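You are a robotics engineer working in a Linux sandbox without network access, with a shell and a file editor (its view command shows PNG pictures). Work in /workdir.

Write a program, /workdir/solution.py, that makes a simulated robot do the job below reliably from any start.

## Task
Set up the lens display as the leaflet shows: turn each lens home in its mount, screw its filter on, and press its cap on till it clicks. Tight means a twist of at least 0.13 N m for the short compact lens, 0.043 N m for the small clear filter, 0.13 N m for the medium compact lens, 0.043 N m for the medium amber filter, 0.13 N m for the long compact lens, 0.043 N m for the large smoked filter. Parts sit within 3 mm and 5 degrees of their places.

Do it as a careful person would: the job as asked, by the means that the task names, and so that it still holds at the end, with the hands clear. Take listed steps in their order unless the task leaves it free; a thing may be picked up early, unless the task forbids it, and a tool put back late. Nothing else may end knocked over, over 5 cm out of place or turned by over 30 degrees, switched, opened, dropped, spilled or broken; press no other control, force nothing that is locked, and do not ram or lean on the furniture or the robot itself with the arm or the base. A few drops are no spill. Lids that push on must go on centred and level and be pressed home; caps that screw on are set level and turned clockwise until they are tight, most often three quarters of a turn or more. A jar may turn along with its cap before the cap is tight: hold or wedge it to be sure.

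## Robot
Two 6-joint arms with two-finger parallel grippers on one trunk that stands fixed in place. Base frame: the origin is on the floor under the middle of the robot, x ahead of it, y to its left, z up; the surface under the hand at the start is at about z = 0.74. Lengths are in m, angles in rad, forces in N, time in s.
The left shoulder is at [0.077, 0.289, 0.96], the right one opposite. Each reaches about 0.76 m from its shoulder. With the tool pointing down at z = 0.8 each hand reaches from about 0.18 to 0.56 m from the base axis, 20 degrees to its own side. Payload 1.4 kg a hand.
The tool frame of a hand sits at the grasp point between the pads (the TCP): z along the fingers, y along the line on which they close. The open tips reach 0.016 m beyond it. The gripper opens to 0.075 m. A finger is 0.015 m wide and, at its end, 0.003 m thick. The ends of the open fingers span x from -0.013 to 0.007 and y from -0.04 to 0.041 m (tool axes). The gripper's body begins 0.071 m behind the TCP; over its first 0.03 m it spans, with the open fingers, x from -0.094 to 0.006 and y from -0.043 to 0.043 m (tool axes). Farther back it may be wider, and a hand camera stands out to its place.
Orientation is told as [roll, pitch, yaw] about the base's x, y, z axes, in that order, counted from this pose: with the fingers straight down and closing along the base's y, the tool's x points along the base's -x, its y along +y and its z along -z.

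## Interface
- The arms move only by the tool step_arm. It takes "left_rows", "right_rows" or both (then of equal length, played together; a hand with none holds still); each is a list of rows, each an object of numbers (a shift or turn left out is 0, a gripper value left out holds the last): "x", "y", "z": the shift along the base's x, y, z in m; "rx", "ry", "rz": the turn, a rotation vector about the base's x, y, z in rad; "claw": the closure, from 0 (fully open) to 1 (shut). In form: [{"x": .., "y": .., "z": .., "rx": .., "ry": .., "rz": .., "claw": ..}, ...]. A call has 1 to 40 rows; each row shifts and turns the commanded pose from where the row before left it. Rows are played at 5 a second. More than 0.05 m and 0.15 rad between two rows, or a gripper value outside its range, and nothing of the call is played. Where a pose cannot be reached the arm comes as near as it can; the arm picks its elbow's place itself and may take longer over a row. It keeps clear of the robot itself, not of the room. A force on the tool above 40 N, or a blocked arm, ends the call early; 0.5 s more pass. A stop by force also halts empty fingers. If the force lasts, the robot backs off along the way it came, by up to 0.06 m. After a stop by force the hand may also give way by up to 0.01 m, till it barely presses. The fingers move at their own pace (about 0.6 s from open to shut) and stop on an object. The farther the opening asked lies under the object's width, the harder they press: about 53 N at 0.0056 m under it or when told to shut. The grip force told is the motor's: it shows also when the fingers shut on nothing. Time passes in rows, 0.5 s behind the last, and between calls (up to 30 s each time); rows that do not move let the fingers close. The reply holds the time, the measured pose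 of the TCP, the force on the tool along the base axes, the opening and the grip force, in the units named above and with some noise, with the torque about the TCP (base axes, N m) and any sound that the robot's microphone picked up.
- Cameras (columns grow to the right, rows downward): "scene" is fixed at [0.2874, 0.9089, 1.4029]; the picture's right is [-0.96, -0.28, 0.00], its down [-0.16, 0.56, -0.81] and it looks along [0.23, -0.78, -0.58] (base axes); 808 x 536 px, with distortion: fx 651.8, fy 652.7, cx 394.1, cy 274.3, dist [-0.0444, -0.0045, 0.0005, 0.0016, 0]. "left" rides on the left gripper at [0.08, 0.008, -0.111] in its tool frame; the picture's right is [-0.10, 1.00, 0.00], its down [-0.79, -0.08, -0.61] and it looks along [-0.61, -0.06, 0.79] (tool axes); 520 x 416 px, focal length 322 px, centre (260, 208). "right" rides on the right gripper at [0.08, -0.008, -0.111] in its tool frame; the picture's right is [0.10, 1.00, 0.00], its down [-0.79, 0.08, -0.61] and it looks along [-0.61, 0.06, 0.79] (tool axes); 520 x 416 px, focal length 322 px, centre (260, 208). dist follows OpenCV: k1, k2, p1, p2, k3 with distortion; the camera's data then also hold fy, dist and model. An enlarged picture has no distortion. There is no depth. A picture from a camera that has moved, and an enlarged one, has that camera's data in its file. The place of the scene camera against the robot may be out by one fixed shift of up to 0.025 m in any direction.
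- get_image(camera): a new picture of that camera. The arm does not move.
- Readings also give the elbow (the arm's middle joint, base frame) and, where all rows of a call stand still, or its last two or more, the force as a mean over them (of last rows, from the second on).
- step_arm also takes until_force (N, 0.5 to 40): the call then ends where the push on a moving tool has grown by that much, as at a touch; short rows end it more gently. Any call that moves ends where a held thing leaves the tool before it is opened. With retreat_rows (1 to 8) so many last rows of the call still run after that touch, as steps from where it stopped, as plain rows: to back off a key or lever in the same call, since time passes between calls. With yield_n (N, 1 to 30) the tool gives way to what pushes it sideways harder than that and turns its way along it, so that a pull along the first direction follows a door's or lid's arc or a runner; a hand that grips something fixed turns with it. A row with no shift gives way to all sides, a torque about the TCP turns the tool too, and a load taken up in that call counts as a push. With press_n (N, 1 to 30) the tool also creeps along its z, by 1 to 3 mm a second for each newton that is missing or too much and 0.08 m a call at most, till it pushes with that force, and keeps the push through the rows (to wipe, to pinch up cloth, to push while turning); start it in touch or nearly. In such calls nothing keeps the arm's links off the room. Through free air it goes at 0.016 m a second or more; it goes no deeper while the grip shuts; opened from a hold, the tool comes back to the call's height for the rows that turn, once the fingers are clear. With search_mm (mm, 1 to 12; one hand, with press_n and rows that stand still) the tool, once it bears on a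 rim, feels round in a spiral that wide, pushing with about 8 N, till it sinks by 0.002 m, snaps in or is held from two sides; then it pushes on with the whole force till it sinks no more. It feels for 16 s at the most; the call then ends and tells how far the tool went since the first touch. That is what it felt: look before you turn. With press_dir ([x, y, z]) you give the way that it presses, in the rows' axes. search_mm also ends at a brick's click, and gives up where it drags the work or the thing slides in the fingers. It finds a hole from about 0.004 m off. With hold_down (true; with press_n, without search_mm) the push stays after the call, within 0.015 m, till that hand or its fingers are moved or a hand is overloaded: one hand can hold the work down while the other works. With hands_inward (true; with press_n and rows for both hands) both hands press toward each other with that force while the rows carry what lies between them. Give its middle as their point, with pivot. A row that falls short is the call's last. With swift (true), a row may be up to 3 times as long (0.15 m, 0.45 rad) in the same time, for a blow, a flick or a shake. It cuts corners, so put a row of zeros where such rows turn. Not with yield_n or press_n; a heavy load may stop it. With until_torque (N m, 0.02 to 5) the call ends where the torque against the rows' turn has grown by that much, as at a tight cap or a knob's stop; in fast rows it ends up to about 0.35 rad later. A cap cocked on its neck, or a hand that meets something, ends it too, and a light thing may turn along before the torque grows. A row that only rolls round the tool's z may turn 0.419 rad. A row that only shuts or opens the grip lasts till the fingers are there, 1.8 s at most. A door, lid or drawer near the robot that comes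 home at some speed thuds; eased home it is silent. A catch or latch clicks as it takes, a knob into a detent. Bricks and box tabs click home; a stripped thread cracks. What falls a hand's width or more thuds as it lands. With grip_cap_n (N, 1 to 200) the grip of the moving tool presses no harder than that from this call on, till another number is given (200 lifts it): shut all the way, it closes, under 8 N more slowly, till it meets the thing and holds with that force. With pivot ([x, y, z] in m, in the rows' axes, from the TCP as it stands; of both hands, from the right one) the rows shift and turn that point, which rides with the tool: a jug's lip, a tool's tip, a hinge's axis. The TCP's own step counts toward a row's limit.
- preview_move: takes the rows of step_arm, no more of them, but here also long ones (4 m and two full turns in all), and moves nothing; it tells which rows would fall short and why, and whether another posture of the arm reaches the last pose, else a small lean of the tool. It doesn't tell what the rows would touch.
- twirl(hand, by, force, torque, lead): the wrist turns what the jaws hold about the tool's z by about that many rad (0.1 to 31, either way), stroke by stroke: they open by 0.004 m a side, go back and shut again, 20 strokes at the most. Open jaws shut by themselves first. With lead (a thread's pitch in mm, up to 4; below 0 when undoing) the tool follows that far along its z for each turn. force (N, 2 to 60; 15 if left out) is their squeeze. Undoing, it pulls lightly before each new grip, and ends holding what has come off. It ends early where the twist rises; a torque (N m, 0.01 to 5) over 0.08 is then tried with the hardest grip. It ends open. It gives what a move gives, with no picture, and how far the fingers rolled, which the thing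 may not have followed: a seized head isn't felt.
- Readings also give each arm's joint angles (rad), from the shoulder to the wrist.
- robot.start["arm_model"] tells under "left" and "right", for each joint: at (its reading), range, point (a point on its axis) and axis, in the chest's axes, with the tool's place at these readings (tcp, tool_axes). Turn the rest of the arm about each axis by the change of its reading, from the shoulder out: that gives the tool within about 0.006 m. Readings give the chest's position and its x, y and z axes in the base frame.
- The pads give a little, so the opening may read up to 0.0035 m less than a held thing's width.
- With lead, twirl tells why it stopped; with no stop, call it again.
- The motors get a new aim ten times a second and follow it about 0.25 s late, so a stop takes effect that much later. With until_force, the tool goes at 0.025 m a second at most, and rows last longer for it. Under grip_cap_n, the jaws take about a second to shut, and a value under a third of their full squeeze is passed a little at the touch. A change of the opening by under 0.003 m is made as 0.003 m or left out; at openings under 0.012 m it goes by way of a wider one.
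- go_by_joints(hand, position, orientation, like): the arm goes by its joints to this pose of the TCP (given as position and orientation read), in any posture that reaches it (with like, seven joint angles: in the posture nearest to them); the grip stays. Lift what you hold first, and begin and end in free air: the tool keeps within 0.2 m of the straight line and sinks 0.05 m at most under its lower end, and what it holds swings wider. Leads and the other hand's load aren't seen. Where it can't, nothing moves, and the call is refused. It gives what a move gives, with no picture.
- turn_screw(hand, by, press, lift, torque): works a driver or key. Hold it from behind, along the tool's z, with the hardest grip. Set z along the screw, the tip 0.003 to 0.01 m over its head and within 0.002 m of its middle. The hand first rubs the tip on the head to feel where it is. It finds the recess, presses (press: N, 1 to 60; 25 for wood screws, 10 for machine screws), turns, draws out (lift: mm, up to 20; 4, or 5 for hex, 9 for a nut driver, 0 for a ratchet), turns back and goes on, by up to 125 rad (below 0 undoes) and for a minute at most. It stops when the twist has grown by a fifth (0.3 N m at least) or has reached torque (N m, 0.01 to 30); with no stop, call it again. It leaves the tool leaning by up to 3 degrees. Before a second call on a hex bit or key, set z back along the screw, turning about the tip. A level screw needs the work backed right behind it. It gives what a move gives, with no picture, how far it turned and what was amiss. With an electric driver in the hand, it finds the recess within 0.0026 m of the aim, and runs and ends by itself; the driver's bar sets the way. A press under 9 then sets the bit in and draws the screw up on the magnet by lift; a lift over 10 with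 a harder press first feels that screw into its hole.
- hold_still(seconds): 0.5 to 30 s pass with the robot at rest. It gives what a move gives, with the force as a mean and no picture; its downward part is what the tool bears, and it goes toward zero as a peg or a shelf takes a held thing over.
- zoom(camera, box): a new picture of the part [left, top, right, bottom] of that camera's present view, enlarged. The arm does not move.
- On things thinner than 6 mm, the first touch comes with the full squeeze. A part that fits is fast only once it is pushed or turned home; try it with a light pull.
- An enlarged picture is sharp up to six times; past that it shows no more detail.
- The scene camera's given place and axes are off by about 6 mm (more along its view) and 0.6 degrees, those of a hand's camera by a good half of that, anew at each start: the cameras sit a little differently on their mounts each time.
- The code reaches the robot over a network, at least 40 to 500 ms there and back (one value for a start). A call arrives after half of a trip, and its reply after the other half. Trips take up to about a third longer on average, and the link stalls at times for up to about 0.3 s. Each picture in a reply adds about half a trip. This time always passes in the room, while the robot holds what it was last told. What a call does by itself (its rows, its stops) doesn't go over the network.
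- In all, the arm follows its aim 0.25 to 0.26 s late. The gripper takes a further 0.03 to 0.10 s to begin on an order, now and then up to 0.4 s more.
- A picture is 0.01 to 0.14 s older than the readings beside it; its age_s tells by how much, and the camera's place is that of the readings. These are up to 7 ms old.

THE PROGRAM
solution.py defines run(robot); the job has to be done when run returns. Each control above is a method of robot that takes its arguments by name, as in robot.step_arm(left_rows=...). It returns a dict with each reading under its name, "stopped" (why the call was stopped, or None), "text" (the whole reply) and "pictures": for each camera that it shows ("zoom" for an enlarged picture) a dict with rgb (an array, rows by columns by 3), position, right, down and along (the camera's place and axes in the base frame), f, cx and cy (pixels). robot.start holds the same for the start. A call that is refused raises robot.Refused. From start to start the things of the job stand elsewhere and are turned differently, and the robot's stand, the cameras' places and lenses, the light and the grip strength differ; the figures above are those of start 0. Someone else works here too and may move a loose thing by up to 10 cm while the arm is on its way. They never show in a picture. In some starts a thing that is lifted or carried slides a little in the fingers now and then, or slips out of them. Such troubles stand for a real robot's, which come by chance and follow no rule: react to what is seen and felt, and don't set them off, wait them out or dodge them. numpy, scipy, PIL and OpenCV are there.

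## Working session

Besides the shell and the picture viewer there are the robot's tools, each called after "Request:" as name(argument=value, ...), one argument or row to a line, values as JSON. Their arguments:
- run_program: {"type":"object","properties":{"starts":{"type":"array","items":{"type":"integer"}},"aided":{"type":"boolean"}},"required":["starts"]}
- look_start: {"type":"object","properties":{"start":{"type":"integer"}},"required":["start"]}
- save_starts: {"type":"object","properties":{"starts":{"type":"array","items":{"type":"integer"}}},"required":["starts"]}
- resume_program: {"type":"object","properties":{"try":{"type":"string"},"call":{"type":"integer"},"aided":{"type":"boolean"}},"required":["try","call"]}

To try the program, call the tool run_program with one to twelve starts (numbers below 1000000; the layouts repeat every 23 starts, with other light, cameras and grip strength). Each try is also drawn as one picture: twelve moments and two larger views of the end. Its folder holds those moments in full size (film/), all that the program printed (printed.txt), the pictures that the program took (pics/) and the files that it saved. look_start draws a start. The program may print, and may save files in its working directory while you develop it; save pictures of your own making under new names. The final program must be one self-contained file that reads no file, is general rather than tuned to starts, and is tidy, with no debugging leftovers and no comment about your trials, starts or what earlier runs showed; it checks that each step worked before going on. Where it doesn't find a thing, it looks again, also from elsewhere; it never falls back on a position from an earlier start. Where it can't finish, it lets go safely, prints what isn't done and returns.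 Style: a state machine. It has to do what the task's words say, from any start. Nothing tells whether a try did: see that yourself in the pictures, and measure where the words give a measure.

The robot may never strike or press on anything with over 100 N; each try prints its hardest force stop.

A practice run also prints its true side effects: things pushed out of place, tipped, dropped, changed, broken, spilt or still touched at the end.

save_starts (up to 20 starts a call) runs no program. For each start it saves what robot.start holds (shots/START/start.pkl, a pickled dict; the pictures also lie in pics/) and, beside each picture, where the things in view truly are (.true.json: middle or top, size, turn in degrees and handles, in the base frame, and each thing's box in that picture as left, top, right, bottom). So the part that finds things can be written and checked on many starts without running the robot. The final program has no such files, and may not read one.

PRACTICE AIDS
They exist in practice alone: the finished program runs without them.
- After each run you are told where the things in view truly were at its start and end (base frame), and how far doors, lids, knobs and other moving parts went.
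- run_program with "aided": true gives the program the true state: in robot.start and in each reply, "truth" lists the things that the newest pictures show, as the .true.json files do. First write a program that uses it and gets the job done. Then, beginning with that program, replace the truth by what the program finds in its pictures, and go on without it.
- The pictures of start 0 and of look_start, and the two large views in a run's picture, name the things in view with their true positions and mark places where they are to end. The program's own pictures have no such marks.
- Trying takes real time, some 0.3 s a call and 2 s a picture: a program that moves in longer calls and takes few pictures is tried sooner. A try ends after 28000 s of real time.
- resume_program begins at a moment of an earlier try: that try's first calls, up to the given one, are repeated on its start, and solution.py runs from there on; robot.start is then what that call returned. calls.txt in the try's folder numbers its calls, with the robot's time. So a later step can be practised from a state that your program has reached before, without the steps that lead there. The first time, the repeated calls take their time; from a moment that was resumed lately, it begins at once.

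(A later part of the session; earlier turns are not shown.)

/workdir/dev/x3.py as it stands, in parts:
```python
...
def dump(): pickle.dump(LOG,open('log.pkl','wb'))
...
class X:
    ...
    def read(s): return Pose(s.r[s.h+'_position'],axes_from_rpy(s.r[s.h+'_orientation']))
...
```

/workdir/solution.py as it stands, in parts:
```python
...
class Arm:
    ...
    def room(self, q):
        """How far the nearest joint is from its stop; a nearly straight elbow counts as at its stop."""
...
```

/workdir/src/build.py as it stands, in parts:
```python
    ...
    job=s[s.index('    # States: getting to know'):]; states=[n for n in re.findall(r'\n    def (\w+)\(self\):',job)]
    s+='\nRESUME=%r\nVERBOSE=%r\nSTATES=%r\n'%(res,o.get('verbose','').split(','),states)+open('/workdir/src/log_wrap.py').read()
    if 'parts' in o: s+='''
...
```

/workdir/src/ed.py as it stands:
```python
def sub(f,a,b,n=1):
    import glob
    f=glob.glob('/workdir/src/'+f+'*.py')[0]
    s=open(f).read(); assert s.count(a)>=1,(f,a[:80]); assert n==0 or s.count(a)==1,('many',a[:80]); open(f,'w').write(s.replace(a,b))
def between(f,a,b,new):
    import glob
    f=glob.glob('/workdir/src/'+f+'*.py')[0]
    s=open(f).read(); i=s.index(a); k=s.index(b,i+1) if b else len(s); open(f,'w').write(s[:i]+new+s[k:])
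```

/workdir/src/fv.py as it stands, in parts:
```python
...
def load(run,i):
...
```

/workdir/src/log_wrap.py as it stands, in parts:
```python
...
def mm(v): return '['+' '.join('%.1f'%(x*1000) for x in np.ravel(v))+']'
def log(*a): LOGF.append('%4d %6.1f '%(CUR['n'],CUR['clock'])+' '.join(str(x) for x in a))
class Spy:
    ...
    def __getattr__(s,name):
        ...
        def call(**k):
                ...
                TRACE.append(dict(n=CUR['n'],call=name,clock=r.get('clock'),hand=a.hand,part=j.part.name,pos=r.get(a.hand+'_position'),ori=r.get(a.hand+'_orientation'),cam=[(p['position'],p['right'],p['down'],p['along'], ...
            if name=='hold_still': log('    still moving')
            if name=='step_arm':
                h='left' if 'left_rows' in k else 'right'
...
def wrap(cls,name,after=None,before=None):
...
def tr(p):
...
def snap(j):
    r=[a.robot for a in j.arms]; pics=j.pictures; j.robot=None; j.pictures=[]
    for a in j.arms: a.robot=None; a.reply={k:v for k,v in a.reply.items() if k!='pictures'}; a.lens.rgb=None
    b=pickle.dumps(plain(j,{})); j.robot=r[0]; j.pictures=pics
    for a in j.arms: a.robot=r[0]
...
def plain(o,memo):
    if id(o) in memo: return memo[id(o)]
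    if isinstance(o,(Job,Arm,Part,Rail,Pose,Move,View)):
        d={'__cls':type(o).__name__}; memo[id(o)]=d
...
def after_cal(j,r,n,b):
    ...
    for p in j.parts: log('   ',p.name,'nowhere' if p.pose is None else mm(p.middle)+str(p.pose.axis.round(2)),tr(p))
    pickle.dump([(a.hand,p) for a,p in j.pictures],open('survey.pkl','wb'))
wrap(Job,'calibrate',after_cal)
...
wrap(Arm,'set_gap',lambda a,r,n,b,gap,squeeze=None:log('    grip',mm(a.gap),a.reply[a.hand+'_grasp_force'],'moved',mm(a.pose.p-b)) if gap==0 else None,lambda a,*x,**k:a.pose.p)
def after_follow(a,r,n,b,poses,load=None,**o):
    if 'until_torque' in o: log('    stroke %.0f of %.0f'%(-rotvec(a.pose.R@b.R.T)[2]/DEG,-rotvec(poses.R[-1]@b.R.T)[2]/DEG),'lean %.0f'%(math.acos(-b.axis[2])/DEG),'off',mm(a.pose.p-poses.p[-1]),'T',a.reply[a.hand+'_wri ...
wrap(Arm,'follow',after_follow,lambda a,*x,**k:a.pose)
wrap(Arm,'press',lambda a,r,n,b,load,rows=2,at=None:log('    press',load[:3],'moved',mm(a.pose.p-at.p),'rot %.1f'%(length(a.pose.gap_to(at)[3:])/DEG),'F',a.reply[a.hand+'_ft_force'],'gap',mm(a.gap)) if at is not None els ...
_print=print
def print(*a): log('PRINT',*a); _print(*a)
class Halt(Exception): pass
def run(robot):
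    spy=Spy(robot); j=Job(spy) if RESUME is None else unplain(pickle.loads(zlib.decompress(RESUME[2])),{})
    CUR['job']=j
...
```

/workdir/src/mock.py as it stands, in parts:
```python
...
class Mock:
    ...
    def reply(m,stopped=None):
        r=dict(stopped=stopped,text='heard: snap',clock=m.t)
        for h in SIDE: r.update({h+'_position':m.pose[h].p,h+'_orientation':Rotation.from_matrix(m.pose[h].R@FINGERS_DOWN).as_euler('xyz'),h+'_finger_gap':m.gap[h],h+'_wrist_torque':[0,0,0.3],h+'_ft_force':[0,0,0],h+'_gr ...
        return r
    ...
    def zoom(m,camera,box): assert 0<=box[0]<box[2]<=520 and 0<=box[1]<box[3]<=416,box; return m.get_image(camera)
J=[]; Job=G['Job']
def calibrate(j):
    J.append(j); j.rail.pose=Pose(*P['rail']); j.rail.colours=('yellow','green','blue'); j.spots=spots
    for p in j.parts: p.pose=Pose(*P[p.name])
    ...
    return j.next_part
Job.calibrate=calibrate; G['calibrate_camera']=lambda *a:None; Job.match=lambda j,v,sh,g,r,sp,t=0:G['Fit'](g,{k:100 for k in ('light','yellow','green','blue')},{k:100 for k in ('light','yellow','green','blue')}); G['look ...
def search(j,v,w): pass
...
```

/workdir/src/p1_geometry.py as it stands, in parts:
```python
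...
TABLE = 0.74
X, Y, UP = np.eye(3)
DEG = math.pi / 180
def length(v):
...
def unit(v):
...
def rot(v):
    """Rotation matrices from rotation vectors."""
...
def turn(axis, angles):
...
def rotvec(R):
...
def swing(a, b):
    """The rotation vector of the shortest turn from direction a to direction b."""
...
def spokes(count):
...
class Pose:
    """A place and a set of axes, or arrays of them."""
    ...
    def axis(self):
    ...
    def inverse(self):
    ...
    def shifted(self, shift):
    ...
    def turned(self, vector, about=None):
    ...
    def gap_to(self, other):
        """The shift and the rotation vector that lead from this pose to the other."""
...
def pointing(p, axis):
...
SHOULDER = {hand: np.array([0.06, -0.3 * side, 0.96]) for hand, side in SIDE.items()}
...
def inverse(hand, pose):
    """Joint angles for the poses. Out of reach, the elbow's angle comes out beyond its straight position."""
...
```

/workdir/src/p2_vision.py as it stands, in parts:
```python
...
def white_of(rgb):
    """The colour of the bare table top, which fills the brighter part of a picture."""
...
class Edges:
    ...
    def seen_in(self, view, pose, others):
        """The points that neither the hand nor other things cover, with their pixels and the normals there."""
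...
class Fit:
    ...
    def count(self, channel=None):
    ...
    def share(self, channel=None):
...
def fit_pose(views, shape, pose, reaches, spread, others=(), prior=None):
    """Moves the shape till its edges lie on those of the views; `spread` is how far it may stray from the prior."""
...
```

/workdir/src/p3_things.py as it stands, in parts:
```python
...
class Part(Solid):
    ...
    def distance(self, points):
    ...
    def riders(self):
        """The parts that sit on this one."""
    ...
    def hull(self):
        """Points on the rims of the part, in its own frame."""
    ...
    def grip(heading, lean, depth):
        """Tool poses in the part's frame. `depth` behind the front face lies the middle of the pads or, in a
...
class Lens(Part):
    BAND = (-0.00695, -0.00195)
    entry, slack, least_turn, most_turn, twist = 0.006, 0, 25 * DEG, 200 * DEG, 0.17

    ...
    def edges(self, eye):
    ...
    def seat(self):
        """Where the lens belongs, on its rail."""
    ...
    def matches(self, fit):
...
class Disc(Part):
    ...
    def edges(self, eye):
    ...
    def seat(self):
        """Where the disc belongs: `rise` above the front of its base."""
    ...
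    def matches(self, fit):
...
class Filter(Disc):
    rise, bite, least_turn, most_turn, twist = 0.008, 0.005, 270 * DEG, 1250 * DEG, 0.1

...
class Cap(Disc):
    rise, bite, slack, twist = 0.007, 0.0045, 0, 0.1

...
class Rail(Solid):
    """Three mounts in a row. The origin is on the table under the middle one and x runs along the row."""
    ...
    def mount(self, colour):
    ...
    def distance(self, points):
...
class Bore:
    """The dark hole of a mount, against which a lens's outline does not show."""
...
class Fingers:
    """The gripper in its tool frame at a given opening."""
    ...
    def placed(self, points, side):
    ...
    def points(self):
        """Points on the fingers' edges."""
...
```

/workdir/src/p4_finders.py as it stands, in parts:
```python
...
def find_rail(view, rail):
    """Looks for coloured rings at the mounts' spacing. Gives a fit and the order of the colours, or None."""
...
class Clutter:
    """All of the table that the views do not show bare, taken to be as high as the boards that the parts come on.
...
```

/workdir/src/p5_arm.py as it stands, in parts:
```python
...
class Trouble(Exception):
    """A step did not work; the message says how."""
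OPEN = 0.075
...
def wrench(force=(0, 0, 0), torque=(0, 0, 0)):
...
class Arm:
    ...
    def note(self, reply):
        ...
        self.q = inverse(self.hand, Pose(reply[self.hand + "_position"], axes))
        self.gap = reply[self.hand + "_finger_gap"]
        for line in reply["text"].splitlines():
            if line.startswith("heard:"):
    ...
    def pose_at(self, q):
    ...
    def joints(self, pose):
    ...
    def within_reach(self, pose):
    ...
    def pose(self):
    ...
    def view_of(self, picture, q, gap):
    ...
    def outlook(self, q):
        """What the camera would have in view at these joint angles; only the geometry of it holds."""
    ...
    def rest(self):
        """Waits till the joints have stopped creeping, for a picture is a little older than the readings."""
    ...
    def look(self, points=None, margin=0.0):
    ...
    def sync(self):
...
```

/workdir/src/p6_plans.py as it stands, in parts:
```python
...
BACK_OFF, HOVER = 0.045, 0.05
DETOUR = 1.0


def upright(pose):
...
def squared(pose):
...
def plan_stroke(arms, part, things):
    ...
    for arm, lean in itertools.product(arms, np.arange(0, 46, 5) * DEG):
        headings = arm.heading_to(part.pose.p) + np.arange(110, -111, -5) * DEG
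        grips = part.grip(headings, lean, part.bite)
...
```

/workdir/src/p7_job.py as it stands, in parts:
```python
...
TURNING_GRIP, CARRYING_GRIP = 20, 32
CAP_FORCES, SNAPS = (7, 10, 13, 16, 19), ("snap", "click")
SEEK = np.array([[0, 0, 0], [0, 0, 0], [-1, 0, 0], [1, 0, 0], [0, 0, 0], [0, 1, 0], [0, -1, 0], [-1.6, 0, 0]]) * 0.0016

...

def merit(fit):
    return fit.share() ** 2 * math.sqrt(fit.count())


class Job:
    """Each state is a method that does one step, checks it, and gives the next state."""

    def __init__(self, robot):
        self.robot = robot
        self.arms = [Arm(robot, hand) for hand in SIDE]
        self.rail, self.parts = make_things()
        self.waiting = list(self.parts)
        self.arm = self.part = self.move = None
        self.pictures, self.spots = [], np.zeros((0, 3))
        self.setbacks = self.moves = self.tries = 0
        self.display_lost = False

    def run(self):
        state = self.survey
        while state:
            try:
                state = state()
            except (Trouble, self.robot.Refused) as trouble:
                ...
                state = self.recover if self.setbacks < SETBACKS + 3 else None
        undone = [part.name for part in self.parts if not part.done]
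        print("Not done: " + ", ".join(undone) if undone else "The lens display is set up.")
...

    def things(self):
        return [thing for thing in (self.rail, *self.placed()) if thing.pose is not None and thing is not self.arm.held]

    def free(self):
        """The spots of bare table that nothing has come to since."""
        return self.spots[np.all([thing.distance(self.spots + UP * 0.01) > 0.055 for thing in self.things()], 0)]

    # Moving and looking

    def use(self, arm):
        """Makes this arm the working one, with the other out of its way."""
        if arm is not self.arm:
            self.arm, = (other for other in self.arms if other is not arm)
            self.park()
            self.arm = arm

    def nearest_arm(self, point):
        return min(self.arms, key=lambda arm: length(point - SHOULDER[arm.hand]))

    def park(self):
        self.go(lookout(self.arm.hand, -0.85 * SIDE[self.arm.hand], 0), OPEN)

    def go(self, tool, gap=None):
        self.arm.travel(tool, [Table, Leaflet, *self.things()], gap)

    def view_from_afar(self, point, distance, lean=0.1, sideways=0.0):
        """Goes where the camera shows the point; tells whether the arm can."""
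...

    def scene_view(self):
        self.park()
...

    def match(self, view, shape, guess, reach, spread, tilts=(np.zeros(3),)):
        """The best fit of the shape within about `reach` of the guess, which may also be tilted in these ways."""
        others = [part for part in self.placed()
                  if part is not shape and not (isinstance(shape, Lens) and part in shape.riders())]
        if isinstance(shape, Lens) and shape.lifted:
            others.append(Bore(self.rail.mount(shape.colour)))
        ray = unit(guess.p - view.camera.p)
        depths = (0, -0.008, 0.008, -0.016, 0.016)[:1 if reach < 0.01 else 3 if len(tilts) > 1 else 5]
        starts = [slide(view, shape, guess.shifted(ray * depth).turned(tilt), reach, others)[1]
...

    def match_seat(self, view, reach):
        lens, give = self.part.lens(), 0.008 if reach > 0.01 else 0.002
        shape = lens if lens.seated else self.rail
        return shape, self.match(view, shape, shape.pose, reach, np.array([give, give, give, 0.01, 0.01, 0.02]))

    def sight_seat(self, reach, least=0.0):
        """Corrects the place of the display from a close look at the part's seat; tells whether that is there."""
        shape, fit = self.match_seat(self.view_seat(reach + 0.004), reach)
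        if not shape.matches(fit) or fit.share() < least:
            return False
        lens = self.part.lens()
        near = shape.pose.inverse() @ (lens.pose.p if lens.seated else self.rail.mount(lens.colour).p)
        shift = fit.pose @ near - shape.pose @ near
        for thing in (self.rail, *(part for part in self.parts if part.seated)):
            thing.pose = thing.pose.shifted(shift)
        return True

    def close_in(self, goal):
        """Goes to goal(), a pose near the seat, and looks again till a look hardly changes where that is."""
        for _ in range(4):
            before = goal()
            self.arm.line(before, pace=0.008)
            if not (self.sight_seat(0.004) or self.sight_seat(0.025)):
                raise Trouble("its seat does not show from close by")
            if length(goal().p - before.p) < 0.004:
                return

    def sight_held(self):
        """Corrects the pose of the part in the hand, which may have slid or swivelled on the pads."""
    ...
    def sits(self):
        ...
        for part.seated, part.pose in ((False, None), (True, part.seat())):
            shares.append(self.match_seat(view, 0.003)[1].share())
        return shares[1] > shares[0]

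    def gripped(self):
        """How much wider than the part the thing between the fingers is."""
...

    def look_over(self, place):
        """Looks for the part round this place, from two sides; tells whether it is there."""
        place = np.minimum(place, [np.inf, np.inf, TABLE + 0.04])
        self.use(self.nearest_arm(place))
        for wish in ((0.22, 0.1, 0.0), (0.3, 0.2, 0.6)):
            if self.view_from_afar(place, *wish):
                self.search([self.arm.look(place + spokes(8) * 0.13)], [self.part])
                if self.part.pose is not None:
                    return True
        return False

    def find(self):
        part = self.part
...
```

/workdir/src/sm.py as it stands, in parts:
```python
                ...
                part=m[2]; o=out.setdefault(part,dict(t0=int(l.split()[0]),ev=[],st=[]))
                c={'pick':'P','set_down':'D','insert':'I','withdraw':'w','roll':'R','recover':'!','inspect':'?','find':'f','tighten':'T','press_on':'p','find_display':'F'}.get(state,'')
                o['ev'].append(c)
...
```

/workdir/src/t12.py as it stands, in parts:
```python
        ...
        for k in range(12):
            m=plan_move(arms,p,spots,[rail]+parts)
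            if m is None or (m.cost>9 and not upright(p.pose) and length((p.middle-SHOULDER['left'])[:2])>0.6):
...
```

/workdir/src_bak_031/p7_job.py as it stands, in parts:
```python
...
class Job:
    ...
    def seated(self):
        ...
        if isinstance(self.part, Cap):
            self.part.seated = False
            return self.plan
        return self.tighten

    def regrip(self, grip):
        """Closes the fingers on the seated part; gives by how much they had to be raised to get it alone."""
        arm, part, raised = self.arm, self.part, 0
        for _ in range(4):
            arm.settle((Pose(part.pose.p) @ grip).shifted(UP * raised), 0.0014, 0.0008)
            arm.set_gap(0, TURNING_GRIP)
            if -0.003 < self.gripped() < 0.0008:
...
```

```bash
cd /workdir/src; cat > /tmp/e1.py <<'EOF'
import sys; sys.path.insert(0,'/workdir/src')
from ed import *
sub('p5','''        self.gap = reply[self.hand + "_finger_gap"]
''','''        self.gap, self.twist = reply[self.hand + "_finger_gap"], reply[self.hand + "_wrist_torque"][2]
''')
sub('p7','''CAP_FORCES, SNAPS = (7, 10, 13, 16, 19), ("snap", "click")
''','''FIRM_TWIST = 0.22
HELD_FORCES, FINGERTIP_FORCES, SNAPS = (7, 10, 13), (10, 14, 18, 22), ("snap", "click")
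''')
sub('p7','''def merit(fit):
    return fit.share() ** 2 * math.sqrt(fit.count())
''','''def merit(fit):
    return fit.share() ** 2 * math.sqrt(fit.count())


def between_pads(hold):
    """The pose of a part in the tool's frame once the pads have centred and squared it."""
    pivot = hold @ (UP * -(hold.p @ hold.axis))
    hold = hold.turned(swing(hold.axis, unit(hold.axis * [1, 0, 1])), about=pivot)
    return Pose(hold.p * [1, 0, 1], hold.R)


def rail_sights(rail, pictures):
    """What `calibrate_joints` needs, from those of the pictures that show all three mounts."""
    for arm, q, picture in pictures:
        view = arm.view_of(picture, q, OPEN)
        found = find_rail(view, rail)
        if found and found[1] == rail.colours:
            fit = fit_pose([view], rail, found[0].pose, FINE[1:], (0.05, 0.05, 0.05, 0.2, 0.2, 0.2))
            if min(fit.count(colour) for colour in rail.colours) > 20:
                covariance = 4 * np.linalg.inv(fit.information + np.eye(6)) + np.diag(np.repeat([0.001, 0.003], 3) ** 2)
                yield arm, q, arm.pose_at(q).inverse() @ fit.pose, covariance
''')
between('p7','''        self.arm = self.part = self.move = None''','''        undone = [''','''        self.arm = self.part = self.move = self.clutter = None
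        self.pictures, self.failures = [], []
        self.setbacks = self.moves = self.tries = 0
        self.display_lost = False

    def run(self):
        state = self.survey
        while state:
            try:
                state = state()
            except (Trouble, self.robot.Refused) as trouble:
                print(f"{self.part.name if self.part else 'looking round'}: {trouble}")
                self.setbacks += 1
                state = self.recover if self.setbacks < SETBACKS + 5 else None
''')
between('p7','''    def things(self):''','''    # Moving and looking''','''    def things(self):
        """All that the hand has to keep clear of."""
        known = [thing for thing in (self.rail, *self.placed()) if thing.pose is not None and thing is not self.arm.held]
        return [*known, self.clutter] if self.clutter else known

    def free(self):
        """The spots of bare table that nothing has come to since."""
        spots = self.clutter.spots
        return spots[np.all([thing.distance(spots + UP * 0.01) > 0.055 for thing in self.things()], 0)]

    def seat_shape(self):
        """The thing that shows where the part's seat is: its lens once that is mounted, else the rail."""
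        return self.part.lens() if self.part.lens().seated else self.rail

    def covers(self, shape):
        """The things that may hide the shape's edges."""
        others = [part for part in self.placed()
                  if part is not shape and not (isinstance(shape, Lens) and part in shape.riders())]
        if isinstance(shape, Lens) and shape.lifted:
            others.append(Bore(self.rail.mount(shape.colour)))
        return others

    def survey_views(self):
        return [arm.view_of(picture, q, OPEN) for arm, q, picture in self.pictures]

''')
sub('p7','''    def scene_view(self):''','''    def keep_picture(self):
        """Takes a picture that is put to use once the arm is calibrated."""
        self.arm.rest()
        self.pictures.append((self.arm, self.arm.q, self.arm.picture()))

    def scene_view(self):''')
between('p7','''        others = [part for part in self.placed()
                  if part is not shape and not (isinstance(shape, Lens) and part in shape.riders())]
        if isinstance(shape, Lens) and shape.lifted:
            others.append(Bore(self.rail.mount(shape.colour)))
        ray =''','''        depths = (0''','''        others, ray = self.covers(shape), unit(guess.p - view.camera.p)
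''')
between('p7','''    def match_seat(self''','''    def sight_held(self''','''    def match_seat(self, view, reach):
        shape, give = self.seat_shape(), 0.008 if reach > 0.01 else 0.002
        return self.match(view, shape, shape.pose, reach, np.array([give, give, give, 0.01, 0.01, 0.02]))

    def sight_seat(self, reach, least=0.0):
        """Corrects the place of the display from a close look at the part's seat; tells whether that is there."""
        shape, lens = self.seat_shape(), self.part.lens()
        fit = self.match_seat(self.view_seat(reach + 0.004), reach)
        if not shape.matches(fit) or fit.share() < least:
            return False
        near = shape.pose.inverse() @ (lens.pose.p if lens.seated else self.rail.mount(lens.colour).p)
        shift = fit.pose @ near - shape.pose @ near
        for thing in (self.rail, *(part for part in self.parts if part.seated)):
            thing.pose = thing.pose.shifted(shift)
        return True

    def close_in(self, goal):
        """Goes to goal(), a pose near the seat, and looks again till a look hardly changes where the seat is."""
        for _ in range(4):
            before = self.part.seat().p
            self.arm.line(goal(), pace=0.008)
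            if not (self.sight_seat(0.004) or self.sight_seat(0.025)):
                raise Trouble("its seat does not show from close by")
            if length(self.part.seat().p - before) < 0.004:
                return

''')
sub('p7','self.match_seat(view, 0.003)[1].share()','self.match_seat(view, 0.003).share()')
between('p7','''    def gripped(self):''',None,'''    # Holding a part

    def gripped(self):
        """How much wider than the part the thing between the fingers is."""
        return self.arm.gap - 2 * self.part.radius

    def holds(self):
        return -0.0045 < self.gripped() < 0.003

    def check_hold(self):
        if not self.holds():
            raise Trouble("it is not in the fingers")

    def release(self):
        arm = self.arm
        arm.press(wrench(), rows=1)
        arm.set_gap(opening(self.part))
        arm.held, self.part.lifted = None, False
        arm.line(arm.pose.shifted(arm.pose.axis * -BACK_OFF + UP * 0.01))

    def putting(self, tools):
        return handling(self.arm, self.part, tools, apart_from(self.things(), self.part))

    def can_put(self, place):
        """Whether the hand, turned as little as may be, can put the held part in this place."""
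        return np.isfinite(self.putting(self.arm.placing(place)[None])[0])

    def tool_at(self, place):
        """The easiest tool pose that puts the held part in this place."""
        tools = place @ Pose(R=turn(UP, HEADINGS)) @ self.arm.hold.inverse()
        cost = self.putting(tools)
        if not np.isfinite(cost.min()):
            raise Trouble("the way it sits in the hand, it can't be put there")
        return tools[cost.argmin()]

    def beside(self, tool, shifts, room):
        """The pose shifted by these lengths away from the camera, where the arm and the held part have the room."""
        arm, things, shifts = self.arm, self.things(), np.array(shifts)
        tools = tool.shifted(np.outer(shifts, unit((tool.R @ -arm.mount.p) * [1, 1, 0])))
        clear = arm.clearances(tools, arm.gap, things, arm.hold @ arm.held.hull())[0].min(-1)
        cost = strain(arm, tools, arm.gap, things)
        return tools[(shifts == 0) | (cost < cost[shifts == 0] + 0.6) & (clear > room)]

    def hover(self):
        """Carries the part above its seat and, if there is room, beyond it, so that it shows clear of the seat."""
        self.go(self.beside(self.tool_at(self.part.seat()).shifted(UP * HOVER), (0.035, 0.02, 0), 0.015)[0])

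    def over_seat(self, offset):
        """The tool pose that has the held part this far off its seat, or one beside it that shows the seat better."""
        arm, part, shape = self.arm, self.part, self.seat_shape()
        tools = self.beside(arm.placing(part.seat()).shifted(offset), np.array([0, 1, -1, 2, -2, 3, -3]) * 0.008, 0.006)
        others, counts = self.covers(shape), []
        for tool in tools:
            view, part.pose = arm.outlook(arm.joints(tool)), tool @ arm.hold
            seen = [edges.seen_in(view, shape.pose, others)[0] for edges in shape.edges(shape.pose.inverse() @ view.camera.p)]
            counts.append((length((shape.pose @ np.concatenate(seen) - part.seat().p)[:, :2]) < 0.04).sum())
        return tools[np.argmax(np.array(counts) >= 0.7 * max(counts))]

    # Working on a seated part

    def approach(self):
        """Brings the open fingers round the seated part; gives the grips for a stroke on it."""
        part = self.part
        arm, grips = plan_stroke(self.arms, part, self.things())
        self.use(arm)
        tool = Pose(part.pose.p) @ grips[0]
        self.go(tool.shifted(tool.axis * -BACK_OFF), opening(part))
        if not self.sight_seat(0.02, 0.6):
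            raise Trouble("it is not to be seen on its seat")
        self.close_in(lambda: (Pose(part.pose.p) @ grips[0]).shifted(UP * 0.006))
        return grips

    def regrip(self, grip):
        """Closes the fingers on the seated part; gives by how much they had to be raised to get it alone."""
        arm, part, raised = self.arm, self.part, 0
        for _ in range(4):
            arm.settle((Pose(part.pose.p) @ grip).shifted(UP * raised), 0.0014, 0.0008)
            arm.set_gap(0, TURNING_GRIP)
            if -0.003 < self.gripped() < 0.0008:
                return raised
            raised += 0.0015 * np.sign(self.gripped())
            arm.set_gap(opening(part))
        raise Trouble("the fingers do not get a hold of it on its seat")

    def stroke(self, grips):
        """Turns the part through the grips; gives how many it passed and whether it met a firm stop.

        Where the twist rises the hand goes on by two grips: only at a firm stop does the twist last.
        """
        arm, push = self.arm, wrench(UP * -3.5)
        path, last, passed, firm = Pose(self.part.pose.p) @ grips, len(grips.p) - 1, 0, False
        arm.press(push)
        while passed < last and not firm:
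            arm.follow(path[passed + 1:], push, until_torque=self.part.twist)
            passed = max(passed, length(path.gap_to(arm.pose)[:, 3:]).argmin())
            if passed < last:
                arm.follow(path[passed + 1:passed + 3], push)
                passed = min(passed + 2, last)
            firm = arm.twist > FIRM_TWIST
        return passed, firm

    def shift_grip(self, grips):
        """Opens the fingers and takes them round the part through the grips."""
        self.arm.press(wrench(), rows=1)
        self.arm.set_gap(opening(self.part))
        self.arm.follow((Pose(self.part.pose.p) @ grips[(len(grips.p) - 1) % 2::2]).shifted(UP * 0.001))

    def press_cap(self, forces):
        """Presses harder step by step till the cap is heard to snap in, and once more to be sure that it is home."""
        arm, place = self.arm, self.arm.pose
        for force in forces:
            snapped = arm.sound in SNAPS
            if arm.press(wrench(UP * -force), at=place) or snapped:
                break
        arm.press(wrench(), rows=2)

    # States: getting to know the table

    def survey(self):
        for arm in self.arms:
            arm.sync()
        self.pictures = []
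        for arm in self.arms:
            self.use(arm)
            fingers = []
            for heading, lean in LOOKOUTS[arm.hand]:
                self.go(lookout(arm.hand, heading, lean), OPEN)
                self.keep_picture()
                if lean < 0.1:
                    fingers.append(arm.picture(FINGER_BOX))
            arm.white = np.median([white_of(picture["rgb"]) for owner, _, picture in self.pictures if owner is arm], 0)
            calibrate_camera(arm, fingers)
        return self.calibrate

    def calibrate(self):
        rail = self.rail
        found = [find_rail(view, rail) for view in self.survey_views()]
        found = [item for item in found if item] or [find_rail(self.scene_view(), rail)]
        if found[0] is None:
            raise Trouble("the rail is not to be seen")
        fit, rail.colours = max(found, key=lambda item: item[0].count())
        rail.pose = levelled(fit.pose)
        for arm in reversed(self.arms):
            self.use(arm)
            for wish in RAIL_VIEWS:
                if self.view_from_afar(rail.pose.p, *wish):
                    self.keep_picture()
        calibrate_joints(self.arms, rail, list(rail_sights(rail, self.pictures)))
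        views = self.survey_views()
        self.clutter = Clutter(views)
        self.search(views, self.parts)
        return self.next_part

    def find_display(self):
        """Looks for the rail, which is not where it was, and moves what is known of it and its lenses there."""
        rail = self.rail
        self.use(self.nearest_arm(rail.pose.p))
        nearby = (self.arm.look() for wish in RAIL_VIEWS if self.view_from_afar(rail.pose.p, *wish))
        for view in itertools.chain(nearby, self.views_all_round()):
            found = find_rail(view, Rail())
            if found:
                rail.pose, rail.colours = levelled(found[0].pose), found[1]
                for lens in self.parts[:3]:
                    if lens.seated:
                        lens.pose = lens.seat()
                break
        self.display_lost = False
        return self.find

    # States: fetching a part

    def next_part(self):
        while self.waiting:
            self.part, self.failures = self.waiting.pop(0), []
            self.setbacks = self.moves = self.tries = 0
            if isinstance(self.part, Lens):
                return self.find
            if self.part.base.done:
                return self.find if self.part.pose is None else self.plan
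        self.part = None
        return self.finish

    def find(self):
        part = self.part
        if part.pose is not None and self.look_over(part.middle):
            return self.plan
        for view in self.views_all_round():
            self.search([view], [part])
            if part.pose is not None and self.look_over(part.middle):
                return self.plan
        self.setbacks += 2
        raise Trouble("it is not to be seen")

    def plan(self):
        part = self.part
        self.moves += 1
        if self.moves > 30:
            self.setbacks = max(self.setbacks, SETBACKS)
            raise Trouble("it gets no nearer to its seat")
        self.move = plan_move(self.arms, part, self.free(), self.things(), self.failures)
        far = min(length((part.middle - shoulder)[:2]) for shoulder in SHOULDER.values()) > 0.6
        if isinstance(part, Lens) and abs(part.pose.axis[2]) < 0.3 and far and not (self.move and self.move.cost < 9):
            return self.roll
        if self.move is None:
            part.pose, place = None, part.middle
            self.look_over(place)
            raise Trouble("no arm can take it where it is")
        return self.pick

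    def roll(self):
        """Rolls a lens that lies too far out to be gripped a little nearer, under the fingertips."""
        lens = self.part
        self.use(self.nearest_arm(lens.middle))
        arm = self.arm
        tool, _ = plan_roll(arm, lens, self.things())
        self.go(tool.shifted(tool.axis * -0.02 + UP * 0.03), 0.05)
        if not self.sight(lens, 0.025):
            return self.find
        tool, way = plan_roll(arm, lens, self.things())
        arm.set_gap(0.004)
        arm.line(tool.shifted(UP * 0.012))
        arm.settle(tool.shifted(UP * 0.008), 0.003, 0.005)
        arm.lower(tool, 2.5)
        arm.line(arm.pose.shifted(way), pace=0.003, load=arm.load)
        arm.line(arm.pose.shifted(UP * 0.04), pace=0.008)
        lens.pose = lens.pose.shifted(way / 2)
        return self.plan

    def pick(self):
        self.use(self.move.arm)
        arm, part, planned = self.arm, self.part, squared(self.part.pose)
        tool = planned @ self.move.grip
        self.go(tool.shifted(tool.axis * -BACK_OFF), opening(part))
        if not self.sight(part, 0.025):
            return self.find

        def grasp():
            return Pose(part.pose.p, rot(swing(planned.axis, squared(part.pose).axis)) @ planned.R) @ self.move.grip

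        change, tool = tool.gap_to(grasp()), grasp()
        if length(change[:3]) > 0.02 or length(change[3:]) > 10 * DEG or any(arm.within_reach(tool) != arm.joints(tool)):
            return self.plan
        arm.line(tool.shifted(tool.axis * -0.035))
        arm.settle(tool.shifted(tool.axis * -0.035), 0.003, 0.005)
        arm.line(tool.shifted(UP * 0.003), pace=0.008)
        if not (self.sight(part, 0.006) or self.sight(part, 0.02)):
            raise Trouble("it is not between the fingers")
        arm.settle(grasp(), *((0.0015, 0.0008) if isinstance(part, Disc) else (0.002, 0.002)))
        arm.set_gap(0, CARRYING_GRIP)
        self.check_hold()
        arm.held, arm.hold = part, between_pads(arm.pose.inverse() @ grasp() @ self.move.grip.inverse())
        part.lifted, part.turned = True, 0
        arm.line(arm.pose.shifted(UP * HOVER), pace=0.008)
        self.check_hold()
        return self.insert if self.move.place is None else self.carry

    def carry(self):
        self.go(self.tool_at(self.move.place).shifted(UP * HOVER))
        self.sight_held()
        return self.set_down if self.can_put(self.move.place) else self.put_aside

    def set_down(self):
        arm, part, place = self.arm, self.part, self.move.place
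        arm.line(arm.placing(place).shifted(UP * 0.012))
        arm.lower(arm.placing(place).shifted(UP * 0.003), 2)
        self.check_hold()
        part.pose = pointing((arm.pose @ arm.hold).p, place.axis)
        self.release()
        if self.setbacks >= SETBACKS:
            return self.next_part
        return self.find_display if self.display_lost else self.plan

    # States: fitting a part

    def insert(self):
        """Lowers the part into its seat. After a miss it aims a little to one side, then to another."""
        arm, part = self.arm, self.part
        self.hover()
        if not self.sight_held():
            raise Trouble("it is not to be seen in the hand")
        if (arm.hold.inverse() @ Fingers(arm.gap).points())[:, 2].min() < 0.0005 - part.height:
            raise Trouble("it sits too deep between the fingers")
        if not self.can_put(part.seat()):
            self.hover()
        aside = turn(UP, math.atan2(*(arm.pose.R @ -arm.mount.p)[1::-1])) @ SEEK[self.tries % len(SEEK)]
        foot, rim = UP * -part.height, aside + UP * (part.slack + part.entry)
        arm.line(self.over_seat(rim + UP * 0.028))
        self.check_hold()
        if not self.sight_seat(0.025):
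            self.display_lost = True
            raise Trouble("its seat is not to be seen")
        self.tries += 1
        self.close_in(lambda: self.over_seat(rim + UP * 0.009))
        tool = arm.placing(part.seat())
        arm.line(tool.shifted(rim + UP * 0.003), pace=0.003)
        arm.settle(tool.shifted(rim + UP * 0.002), 0.0007, 0.0015, arm.hold @ foot)
        arm.sound = None
        arm.lower(tool.shifted(aside + UP * part.slack), 4)
        self.check_hold()
        miss = arm.pose @ arm.hold @ foot - part.seat() @ foot - UP * part.slack
        if arm.sound not in SNAPS and not (-0.007 < miss[2] < part.proud and length(miss[:2]) < 0.0035):
            return self.withdraw
        part.pose, part.seated = part.seat(), True
        if isinstance(part, Cap):
            return self.press_on
        self.release()
        return self.tighten

    def withdraw(self):
        self.arm.line(self.arm.pose.shifted(UP * 0.025), pace=0.005)
        if self.tries % 4 == 0:
            raise Trouble("it does not go into its seat")
        return self.insert

    def tighten(self):
        """Turns the part, stroke by stroke, to a firm stop that a short second stroke bears out."""
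        part, grips = self.part, self.approach()
        limit, was_firm = part.turned + part.most_turn, False
        while part.turned < limit:
            grips = grips.shifted(UP * self.regrip(grips[0]))
            passed, firm = self.stroke(grips[:5] if was_firm else grips)
            part.turned += max(passed - 4 * firm, 0) * STROKE_STEP
            if firm and was_firm:
                if part.turned < part.least_turn:
                    raise Trouble("it sticks before it is home")
                part.done = True
                self.release()
                return self.next_part
            was_firm = firm
            self.shift_grip(grips[passed::-1])
        self.setbacks += 3
        raise Trouble("it does not come tight")

    def press_on(self):
        """Presses the cap on while it is still held."""
        self.press_cap(HELD_FORCES)
        self.release()
        self.part.done = self.arm.sound in SNAPS
        return self.next_part if self.part.done else self.inspect

    def centre(self):
        """Sets a loose cap true on its filter by shutting the fingers on both together, from two sides."""
        grips = self.approach()[:19].shifted(UP * -self.part.rise)
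        self.regrip(grips[0])
        self.shift_grip(grips)
        self.regrip(grips[-1])
        self.release()
        return self.push_home

    def push_home(self):
        """Presses on the middle of the cap with the fingertips."""
        arm, cap = self.arm, self.part
        tool = Pose(cap.pose.p - arm.pose.R @ [0.004, 0, Fingers.TIP], arm.pose.R)
        arm.set_gap(0.014)
        arm.line(tool.shifted(UP * 0.012))
        arm.settle(tool.shifted(UP * 0.009), 0.002, 0.002)
        arm.lower(tool.shifted(UP * 0.003), 4)
        if arm.pose.p[2] > tool.p[2] - 0.005:
            self.press_cap(FINGERTIP_FORCES)
        arm.line(arm.pose.shifted(UP * 0.03), pace=0.008)
        if arm.sound not in SNAPS:
            raise Trouble("it does not click")
        cap.done = True
        return self.next_part

    # States: getting out of trouble, and the end

    def recover(self):
        arm, part = self.arm, self.part
        if part is None:
            return self.survey if self.waiting and self.setbacks < 3 else None
        self.failures.append(arm.pose)
        if arm.held and not part.seated and self.holds():
            arm.line(arm.pose.shifted(UP * 0.03))
            return self.put_aside if self.setbacks < SETBACKS + 2 else self.let_go
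        self.placed()
        self.release()
        if self.setbacks >= SETBACKS:
            return self.next_part
        near_seat = part.pose is not None and length(part.pose.p - part.seat().p) < 0.07
        return self.inspect if near_seat else self.find

    def put_aside(self):
        """Takes the held part to an easy place nearby, going by the planned grip if the one seen allows none."""
        arm, part, spots = self.arm, self.part, self.free()
        if not len(spots):
            return self.let_go
        axes = [UP, *spokes(8)] if isinstance(part, Lens) else [UP]
        places = resting(part, spots[np.argsort(length(spots - arm.pose.p))[:24]], axes)
        for arm.hold in (arm.hold, self.move.grip.inverse()):
            tools = places[:, None] @ Pose(R=turn(UP, HEADINGS)) @ arm.hold.inverse()
            cost = handling(arm, part, tools, self.things())
            cost += (3 * length(places.p - arm.pose.p) - 3 * DETOUR * places.axis[:, 2])[:, None]
            if np.isfinite(cost.min()):
                place, heading = np.unravel_index(cost.argmin(), cost.shape)
                self.move.place = places[place]
                self.go(tools[place, heading].shifted(UP * HOVER))
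                return self.set_down
        return self.let_go

    def let_go(self):
        """Lowers the held part onto whatever is under it and opens the fingers."""
        arm, height = self.arm, math.inf
        while height - arm.pose.p[2] > 0.015:
            height = arm.pose.p[2]
            arm.lower(arm.pose, 2)
        self.placed()
        self.release()
        return self.next_part if self.setbacks >= SETBACKS else self.find

    def inspect(self):
        """Looks whether the part is on its seat, rests awry on it, or is gone.

        One that is there but will neither turn nor click is now and then taken off to be put on anew.
        """
        part = self.part
        self.use(self.nearest_arm(part.seat().p))
        part.pose, part.seated = part.seat(), True
        there = self.view_from_afar(part.pose.p - UP * 0.02, 0.2, 0.35) and self.sits()
        part.seated = there and (part.turned > 0 or self.setbacks % 3 < 2)
        if part.seated:
            return self.centre if isinstance(part, Cap) else self.tighten
        return self.plan if there or self.sight(part, 0.02) else self.find

    def finish(self):
        self.park()
        return None


def run(robot):
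    Job(robot).run()
''')
sub('p7','''    def match(self, view, shape''','''    def look_over(self, place):
        """Looks for the part round this place, from two sides; tells whether it is there."""
        place = np.minimum(place, [np.inf, np.inf, TABLE + 0.04])
        self.use(self.nearest_arm(place))
        for wish in ((0.22, 0.1, 0.0), (0.3, 0.2, 0.6)):
            if self.view_from_afar(place, *wish):
                self.search([self.arm.look(place + spokes(8) * 0.13)], [self.part])
                if self.part.pose is not None:
                    return True
        return False

    def match(self, view, shape''')
sub('p6','''DETOUR = 1.0
''','''DETOUR = 1.0
STROKE_STEP = 5 * DEG
''')
sub('p6','np.arange(110, -111, -5) * DEG','np.arange(22, -23, -1) * STROKE_STEP')
sub('p3','entry, slack, least_turn, most_turn, twist = 0.006, 0, 25 * DEG, 200 * DEG, 0.17','entry, slack, proud, least_turn, most_turn, twist = 0.006, 0, 0.003, 25 * DEG, 200 * DEG, 0.17')
sub('p3','rise, bite, least_turn, most_turn, twist = 0.008, 0.005, 270 * DEG, 1250 * DEG, 0.1','rise, bite, proud, least_turn, most_turn, twist = 0.008, 0.005, 0.003, 270 * DEG, 1250 * DEG, 0.1')
sub('p3','rise, bite, slack, twist = 0.007, 0.0045, 0, 0.1','rise, bite, slack, proud = 0.007, 0.0045, 0, 0.0045')
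EOF
python /tmp/e1.py; cat dv.py | head -30
```

```text
import sys,pickle,glob,json,time
sys.path.append('/workdir'); sys.path.append('/workdir/dev')
from mont import mont
for f in sorted(glob.glob('/workdir/src/p[0-9]_*.py')): exec(compile(open(f).read(),f,'exec'))
np.set_printoptions(precision=4,suppress=True,linewidth=200)
NAMES={'short lens':'short compact lens','medium lens':'medium compact lens','long lens':'long compact lens','clear filter':'small clear filter','amber filter':'medium amber filter','smoked filter':'large smoked filter','small cap':'small pinch cap','medium cap':'medium pinch cap','large cap':'large pinch cap','lens display rail':'lens display rail'}
def readpose(r,h):
    o=r[h+'_orientation']; return Pose(r[h+'_position'],turn(UP,o[2])@turn(Y,o[1])@turn(X,o[0])@FINGERS_DOWN)
def loadrun(run):
    L=pickle.load(open(f'/workdir/runs/{run}/log.pkl','rb')); T={}; W={}
    for l in L:
        for t in l.get('truth') or []: T.setdefault(t['name'],t)
        k,p=list(l['pictures'].items())[0]; h=l.get('hand'); l['pic']=p
        if k!='zoom' or not h: W.setdefault(h,white_of(p['rgb']))
        if h and 'read' in l:
            l['tool']=readpose(l['read'],h); l['gap']=l['read'][h+'_finger_gap']; l['view']=View(p,camera_of(p),W[h],[l['tool']@s for s in Fingers(l['gap']).screens(0.004)])
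        else: l['view']=View(p,camera_of(p),W.get(h,white_of(p['rgb'])))
    return L,T
def draw(view,items,z=1.0,gamma=0.6,others=(),blind=False):
    im=cv2.LUT(view.rgb[...,::-1].copy(),((np.arange(256)/255)**gamma*255).astype(np.uint8))
    if blind: im[...,1]=np.minimum(im[...,1]+view.blind*40,255)
    im=cv2.resize(im,None,fx=z,fy=z,interpolation=cv2.INTER_CUBIC)
    for shape,pose in items:
        for e in shape.edges(pose.inverse()@view.camera.p):
            if not len(e.points): continue
            for u in e.seen_in(view,pose,[o for o in others if o is not shape])[1]: cv2.circle(im,tuple(int(x) for x in (u*z-0.5)*16),12,(0,0,255) if e.channel=='light' else (255,0,255),-1,cv2.LINE_AA,4)
    return im
RUNS=[f'022_start{s}' for s in (1,2,3,6,9,12,14,21)]
def fingercal(L):
    for h in SIDE:
```

```bash
cd /workdir/src; cat > /tmp/e2.py <<'EOF'
import sys; sys.path.insert(0,'/workdir/src')
from ed import *
between('p7','''        part.seated = there and (part.turned''','''    def finish(self)''','''        part.seated = False
        if not (there or self.sight(part, 0.02)):
            return self.find
        engaged = part.turned > 0 and length(part.pose.p - part.seat().p) < 0.005
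        if not engaged and (not there or self.setbacks % 3 == 2):
            return self.plan
        part.pose, part.seated = part.seat(), True
        return self.centre if isinstance(part, Cap) else self.tighten

''')
sub('p7','''        self.regrip(grips[0])
        self.shift_grip(grips)
''','''        self.arm.sound = None
        self.regrip(grips[0])
        self.shift_grip(grips)
''')
sub('log_wrap',"a.lens.rgb=None","a.first_picture=dict(a.first_picture,rgb=np.zeros((416,520,0),np.uint8))")
sub('log_wrap',"(Job,Arm,Part,Rail,Pose,Move,View)","(Job,Arm,Part,Rail,Pose,Move,View,Clutter)")
sub('log_wrap',"""    b=pickle.dumps(plain(j,{})); j.robot""","""    c=j.clutter; room=c and c.room
    if c: c.room=np.float16(room)
    b=pickle.dumps(plain(j,{}))
    if c: c.room=room
    j.robot""")
sub('log_wrap',"pickle.dump([(a.hand,p) for a,p in j.pictures]","pickle.dump([(a.hand,q,p) for a,q,p in j.pictures]")
sub('log_wrap',"            if name=='hold_still': log('    still moving')\n","")
between('log_wrap',"def after_follow(","wrap(Arm,'press'","""def after_follow(a,r,n,b,poses,load=None,**o):
    if load is not None and load[2]==-3.5: SEG.append('%.0f%s:%.2f'%((0.5-rotvec(a.pose.R@b.R.T)[2])%(2*math.pi)/DEG-0.5/DEG,'' if not r else '*' if 'torque' in r else '!',a.twist))
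SEG=[]
wrap(Arm,'follow',after_follow,lambda a,*x,**k:a.pose)
wrap(Job,'stroke',lambda j,r,n,b,grips:log('    stroke %d of %d'%(r[0]*5,len(grips.p)*5-5),'FIRM' if r[1] else '','lean %.0f'%(math.acos(-j.arm.pose.axis[2])/DEG),' '.join(SEG),'gap',mm(j.arm.gap),tr(j.part)),lambda *a:SEG.clear())
wrap(Arm,'rest',lambda a,r,n,b:log('    rest calls',n,mm(a.pose.p-b)) if n>1 else None,lambda a:a.pose.p)
wrap(Job,'over_seat',lambda j,r,n,b,offset:log('    over_seat shift',mm(r.p-j.arm.placing(j.part.seat()).p-offset)) if length(r.p-j.arm.placing(j.part.seat()).p-offset)>1e-4 else None)
wrap(Job,'sight_held',lambda j,r,n,b:log('    bite',mm((j.arm.hold.inverse()@Fingers(j.arm.gap).points())[:,2].min()),'lean %.0f'%(math.acos(-j.arm.hold.axis[2])/DEG)))
""")
sub('sm',"'find_display':'F'}","'find_display':'F','put_aside':'A','let_go':'L','centre':'C','push_home':'H'}")
sub('t12',"plan_move(arms,p,spots,[rail]+parts)","plan_move(arms,p,spots,[rail]+parts,[])")
sub('mock',"j.spots=spots","j.clutter=object.__new__(G['Clutter']); j.clutter.spots=spots; j.clutter.corner=np.zeros(2); j.clutter.room=np.ones((3,3))")
sub('mock',"lambda j,v,sh,g,r,sp,t=0:G['Fit'](g,{k:100 for k in ('light','yellow','green','blue')},{k:100 for k in ('light','yellow','green','blue')})","lambda j,v,sh,g,r,sp,t=0:mk(g)")
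sub('mock',"J=[]; Job=G['Job']","""def mk(g):
    f=G['Fit'](g); f.sought=f.found={k:100 for k in ('light','yellow','green','blue')}; return f
J=[]; Job=G['Job']""")
sub('mock',"h+'_wrist_torque':[0,0,0.3]","h+'_wrist_torque':[0,0,0.3 if J and J[0].part and J[0].part.turned>J[0].part.least_turn*1.1 else 0] if not (J and isinstance(J[0].part,G['Cap'])) else [0,0,0]")
sub('mock',"text='heard: snap'","text='heard: snap' if 'push_home' in ' '.join(G['LOGF'][-4:]) else ''")
EOF
python /tmp/e2.py && time python mock.py 1; python - <<'EOF'
import re
L=open('/tmp/log.txt').read().split('\n')
print(' '.join(re.search(r'== (\w+)',l)[1] for l in L if '==' in l))
print('\n'.join(l for l in L if 'over_seat' in l or 'PRINT' in l or 'bite' in l))
EOF
```

```text
2188 lines
long lens: it does not come tight
small cap: it gets no nearer to its seat
medium cap: it gets no nearer to its seat
large cap: it gets no nearer to its seat
Not done: small cap, medium cap, large cap
4338 3042.9 PRINT Not done: small cap, medium cap, large cap
survey next_part find plan pick insert tighten next_part find plan pick carry set_down plan pick carry set_down plan pick insert tighten next_part find plan pick carry set_down plan pick carry set_down plan pick insert tighten recover inspect tighten next_part plan pick insert tighten next_part plan pick insert tighten next_part plan pick insert tighten next_part plan pick insert press_on inspect plan pick insert press_on inspect plan pick insert press_on inspect plan pick insert press_on inspect plan pick insert press_on inspect plan pick insert press_on inspect plan pick insert press_on inspect plan pick insert press_on inspect plan pick insert press_on inspect plan pick insert press_on inspect plan pick insert press_on inspect plan pick insert press_on inspect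 plan pick insert press_on inspect plan pick insert press_on inspect plan pick insert press_on inspect plan pick insert press_on inspect plan pick insert press_on inspect plan pick insert press_on inspect plan pick insert press_on inspect plan pick insert press_on inspect plan pick insert press_on inspect plan pick insert press_on inspect plan pick insert press_on inspect plan pick insert press_on inspect plan pick insert press_on inspect plan pick insert press_on inspect plan pick insert press_on inspect plan pick insert press_on inspect plan pick insert press_on inspect plan pick insert press_on inspect plan recover next_part plan pick insert press_on inspect plan pick insert press_on inspect plan pick insert press_on inspect plan pick insert press_on inspect plan pick insert press_on inspect plan pick insert press_on inspect plan pick insert press_on inspect plan pick insert press_on inspect plan pick insert press_on inspect plan pick insert press_on inspect plan pick insert press_on inspect plan pick insert press_on inspect plan pick insert press_on inspect plan pick insert press_on inspect plan pick insert press_on inspect plan pick insert press_on inspect plan pick insert press_on inspect plan pick insert press_on inspect plan pick insert press_on inspect plan pick insert press_on inspect plan pick insert press_on inspect plan pick insert press_on inspect plan pick insert press_on inspect plan pick insert press_on inspect plan pick insert press_on inspect plan pick insert press_on inspect plan pick insert press_on inspect plan pick insert press_on inspect plan pick insert press_on inspect plan pick insert press_on inspect plan recover next_part plan pick insert press_on inspect plan pick insert press_on inspect plan pick insert press_on inspect plan pick insert press_on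 inspect plan pick insert press_on inspect plan pick insert press_on inspect plan pick insert press_on inspect plan pick insert press_on inspect plan pick insert press_on inspect plan pick insert press_on inspect plan pick insert press_on inspect plan pick insert press_on inspect plan pick insert press_on inspect plan pick insert press_on inspect plan pick insert press_on inspect plan pick insert press_on inspect plan pick insert press_on inspect plan pick insert press_on inspect plan pick insert press_on inspect plan pick insert press_on inspect plan pick insert press_on inspect plan pick insert press_on inspect plan pick insert press_on inspect plan pick insert press_on inspect plan pick insert press_on inspect plan pick insert press_on inspect plan pick insert press_on inspect plan pick insert press_on inspect plan pick insert press_on inspect plan pick insert press_on inspect plan recover next_part finish
  71   56.7     bite [-27.1] lean 44
 141  144.6     bite [-79.2] lean 130
 163  168.4     bite [-40.5] lean 50
 185  189.6     bite [-31.7] lean 28
 251  258.7     bite [-71.3] lean 110
 273  281.7     bite [-52.5] lean 50
 295  303.1     bite [-32.5] lean 12
 298  304.2     over_seat shift [7.3 -3.4 0.0]
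 331  363.0 PRINT long lens: it does not come tight
 382  415.9     bite [-5.0] lean 35
 472  523.9     bite [-5.0] lean 35
 564  643.6     bite [-5.0] lean 35
 648  758.9     bite [-4.5] lean 35
 689  784.1     bite [-4.5] lean 35
 730  809.3     bite [-4.5] lean 35
 771  834.5     bite [-4.5] lean 35
 812  859.7     bite [-4.5] lean 35
 853  884.9     bite [-4.5] lean 35
 894  910.1     bite [-4.5] lean 35
 935  935.3     bite [-4.5] lean 35
 976  960.5     bite [-4.5] lean 35
1017  985.7     bite [-4.5] lean 35
1058 1010.9     bite [-4.5] lean 35
1099 1036.1     bite [-4.5] lean 35
1140 1061.3     bite [-4.5] lean 35
1181 1086.5     bite [-4.5] lean 35
1222 1111.7     bite [-4.5] lean 35
1263 1136.9     bite [-4.5] lean 35
1304 1162.1     bite [-4.5] lean 35
1345 1187.3     bite [-4.5] lean 35
1386 1212.5     bite [-4.5] lean 35
1427 1237.7     bite [-4.5] lean 35
1468 1262.9     bite [-4.5] lean 35
1509 1288.1     bite [-4.5] lean 35
1550 1313.3     bite [-4.5] lean 35
1591 1338.5     bite [-4.5] lean 35
1632 1363.7     bite [-4.5] lean 35
1673 1388.9     bite [-4.5] lean 35
1714 1414.1     bite [-4.5] lean 35
1755 1439.3     bite [-4.5] lean 35
1796 1464.5     bite [-4.5] lean 35
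1837 1489.7     bite [-4.5] lean 35
1861 1504.2 PRINT small cap: it gets no nearer to its seat
1881 1523.2     bite [-4.5] lean 35
1924 1558.3     bite [-4.5] lean 30
1965 1583.1     bite [-4.5] lean 30
2006 1607.9     bite [-4.5] lean 30
2047 1632.7     bite [-4.5] lean 30
2088 1657.5     bite [-4.5] lean 30
2129 1682.3     bite [-4.5] lean 30
2170 1707.1     bite [-4.5] lean 30
2211 1731.9     bite [-4.5] lean 30
2252 1756.7     bite [-4.5] lean 30
2293 1781.5     bite [-4.5] lean 30
2334 1806.3     bite [-4.5] lean 30
2375 1831.1     bite [-4.5] lean 30
2416 1855.9     bite [-4.5] lean 30
2457 1880.7     bite [-4.5] lean 30
2498 1905.5     bite [-4.5] lean 30
2539 1930.3     bite [-4.5] lean 30
2580 1955.1     bite [-4.5] lean 30
2621 1979.9     bite [-4.5] lean 30
2662 2004.7     bite [-4.5] lean 30
2703 2029.5     bite [-4.5] lean 30
2744 2054.3     bite [-4.5] lean 30
2785 2079.1     bite [-4.5] lean 30
2826 2103.9     bite [-4.5] lean 30
2867 2128.7     bite [-4.5] lean 30
2908 2153.5     bite [-4.5] lean 30
2949 2178.3     bite [-4.5] lean 30
2990 2203.1     bite [-4.5] lean 30
3031 2227.9     bite [-4.5] lean 30
3072 2252.7     bite [-4.5] lean 30
3096 2267.0 PRINT medium cap: it gets no nearer to its seat
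3118 2291.5     bite [-4.5] lean 35
3161 2326.2     bite [-4.5] lean 15
3202 2351.0     bite [-4.5] lean 15
3243 2375.8     bite [-4.5] lean 15
3284 2400.6     bite [-4.5] lean 15
3325 2425.4     bite [-4.5] lean 15
3366 2450.2     bite [-4.5] lean 15
3407 2475.0     bite [-4.5] lean 15
3448 2499.8     bite [-4.5] lean 15
3489 2524.6     bite [-4.5] lean 15
3530 2549.4     bite [-4.5] lean 15
3571 2574.2     bite [-4.5] lean 15
3612 2599.0     bite [-4.5] lean 15
3653 2623.8     bite [-4.5] lean 15
3694 2648.6     bite [-4.5] lean 15
3735 2673.4     bite [-4.5] lean 15
3776 2698.2     bite [-4.5] lean 15
3817 2723.0     bite [-4.5] lean 15
3858 2747.8     bite [-4.5] lean 15
3899 2772.6     bite [-4.5] lean 15
3940 2797.4     bite [-4.5] lean 15
3981 2822.2     bite [-4.5] lean 15
4022 2847.0     bite [-4.5] lean 15
4063 2871.8     bite [-4.5] lean 15
4104 2896.6     bite [-4.5] lean 15
4145 2921.4     bite [-4.5] lean 15
4186 2946.2     bite [-4.5] lean 15
4227 2971.0     bite [-4.5] lean 15
4268 2995.8     bite [-4.5] lean 15
4309 3020.6     bite [-4.5] lean 15
4333 3034.9 PRINT large cap: it gets no nearer to its seat
4338 3042.9 PRINT Not done: small cap, medium cap, large cap
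real	0m35.694s
user	0m34.922s
sys	0m0.879s
```

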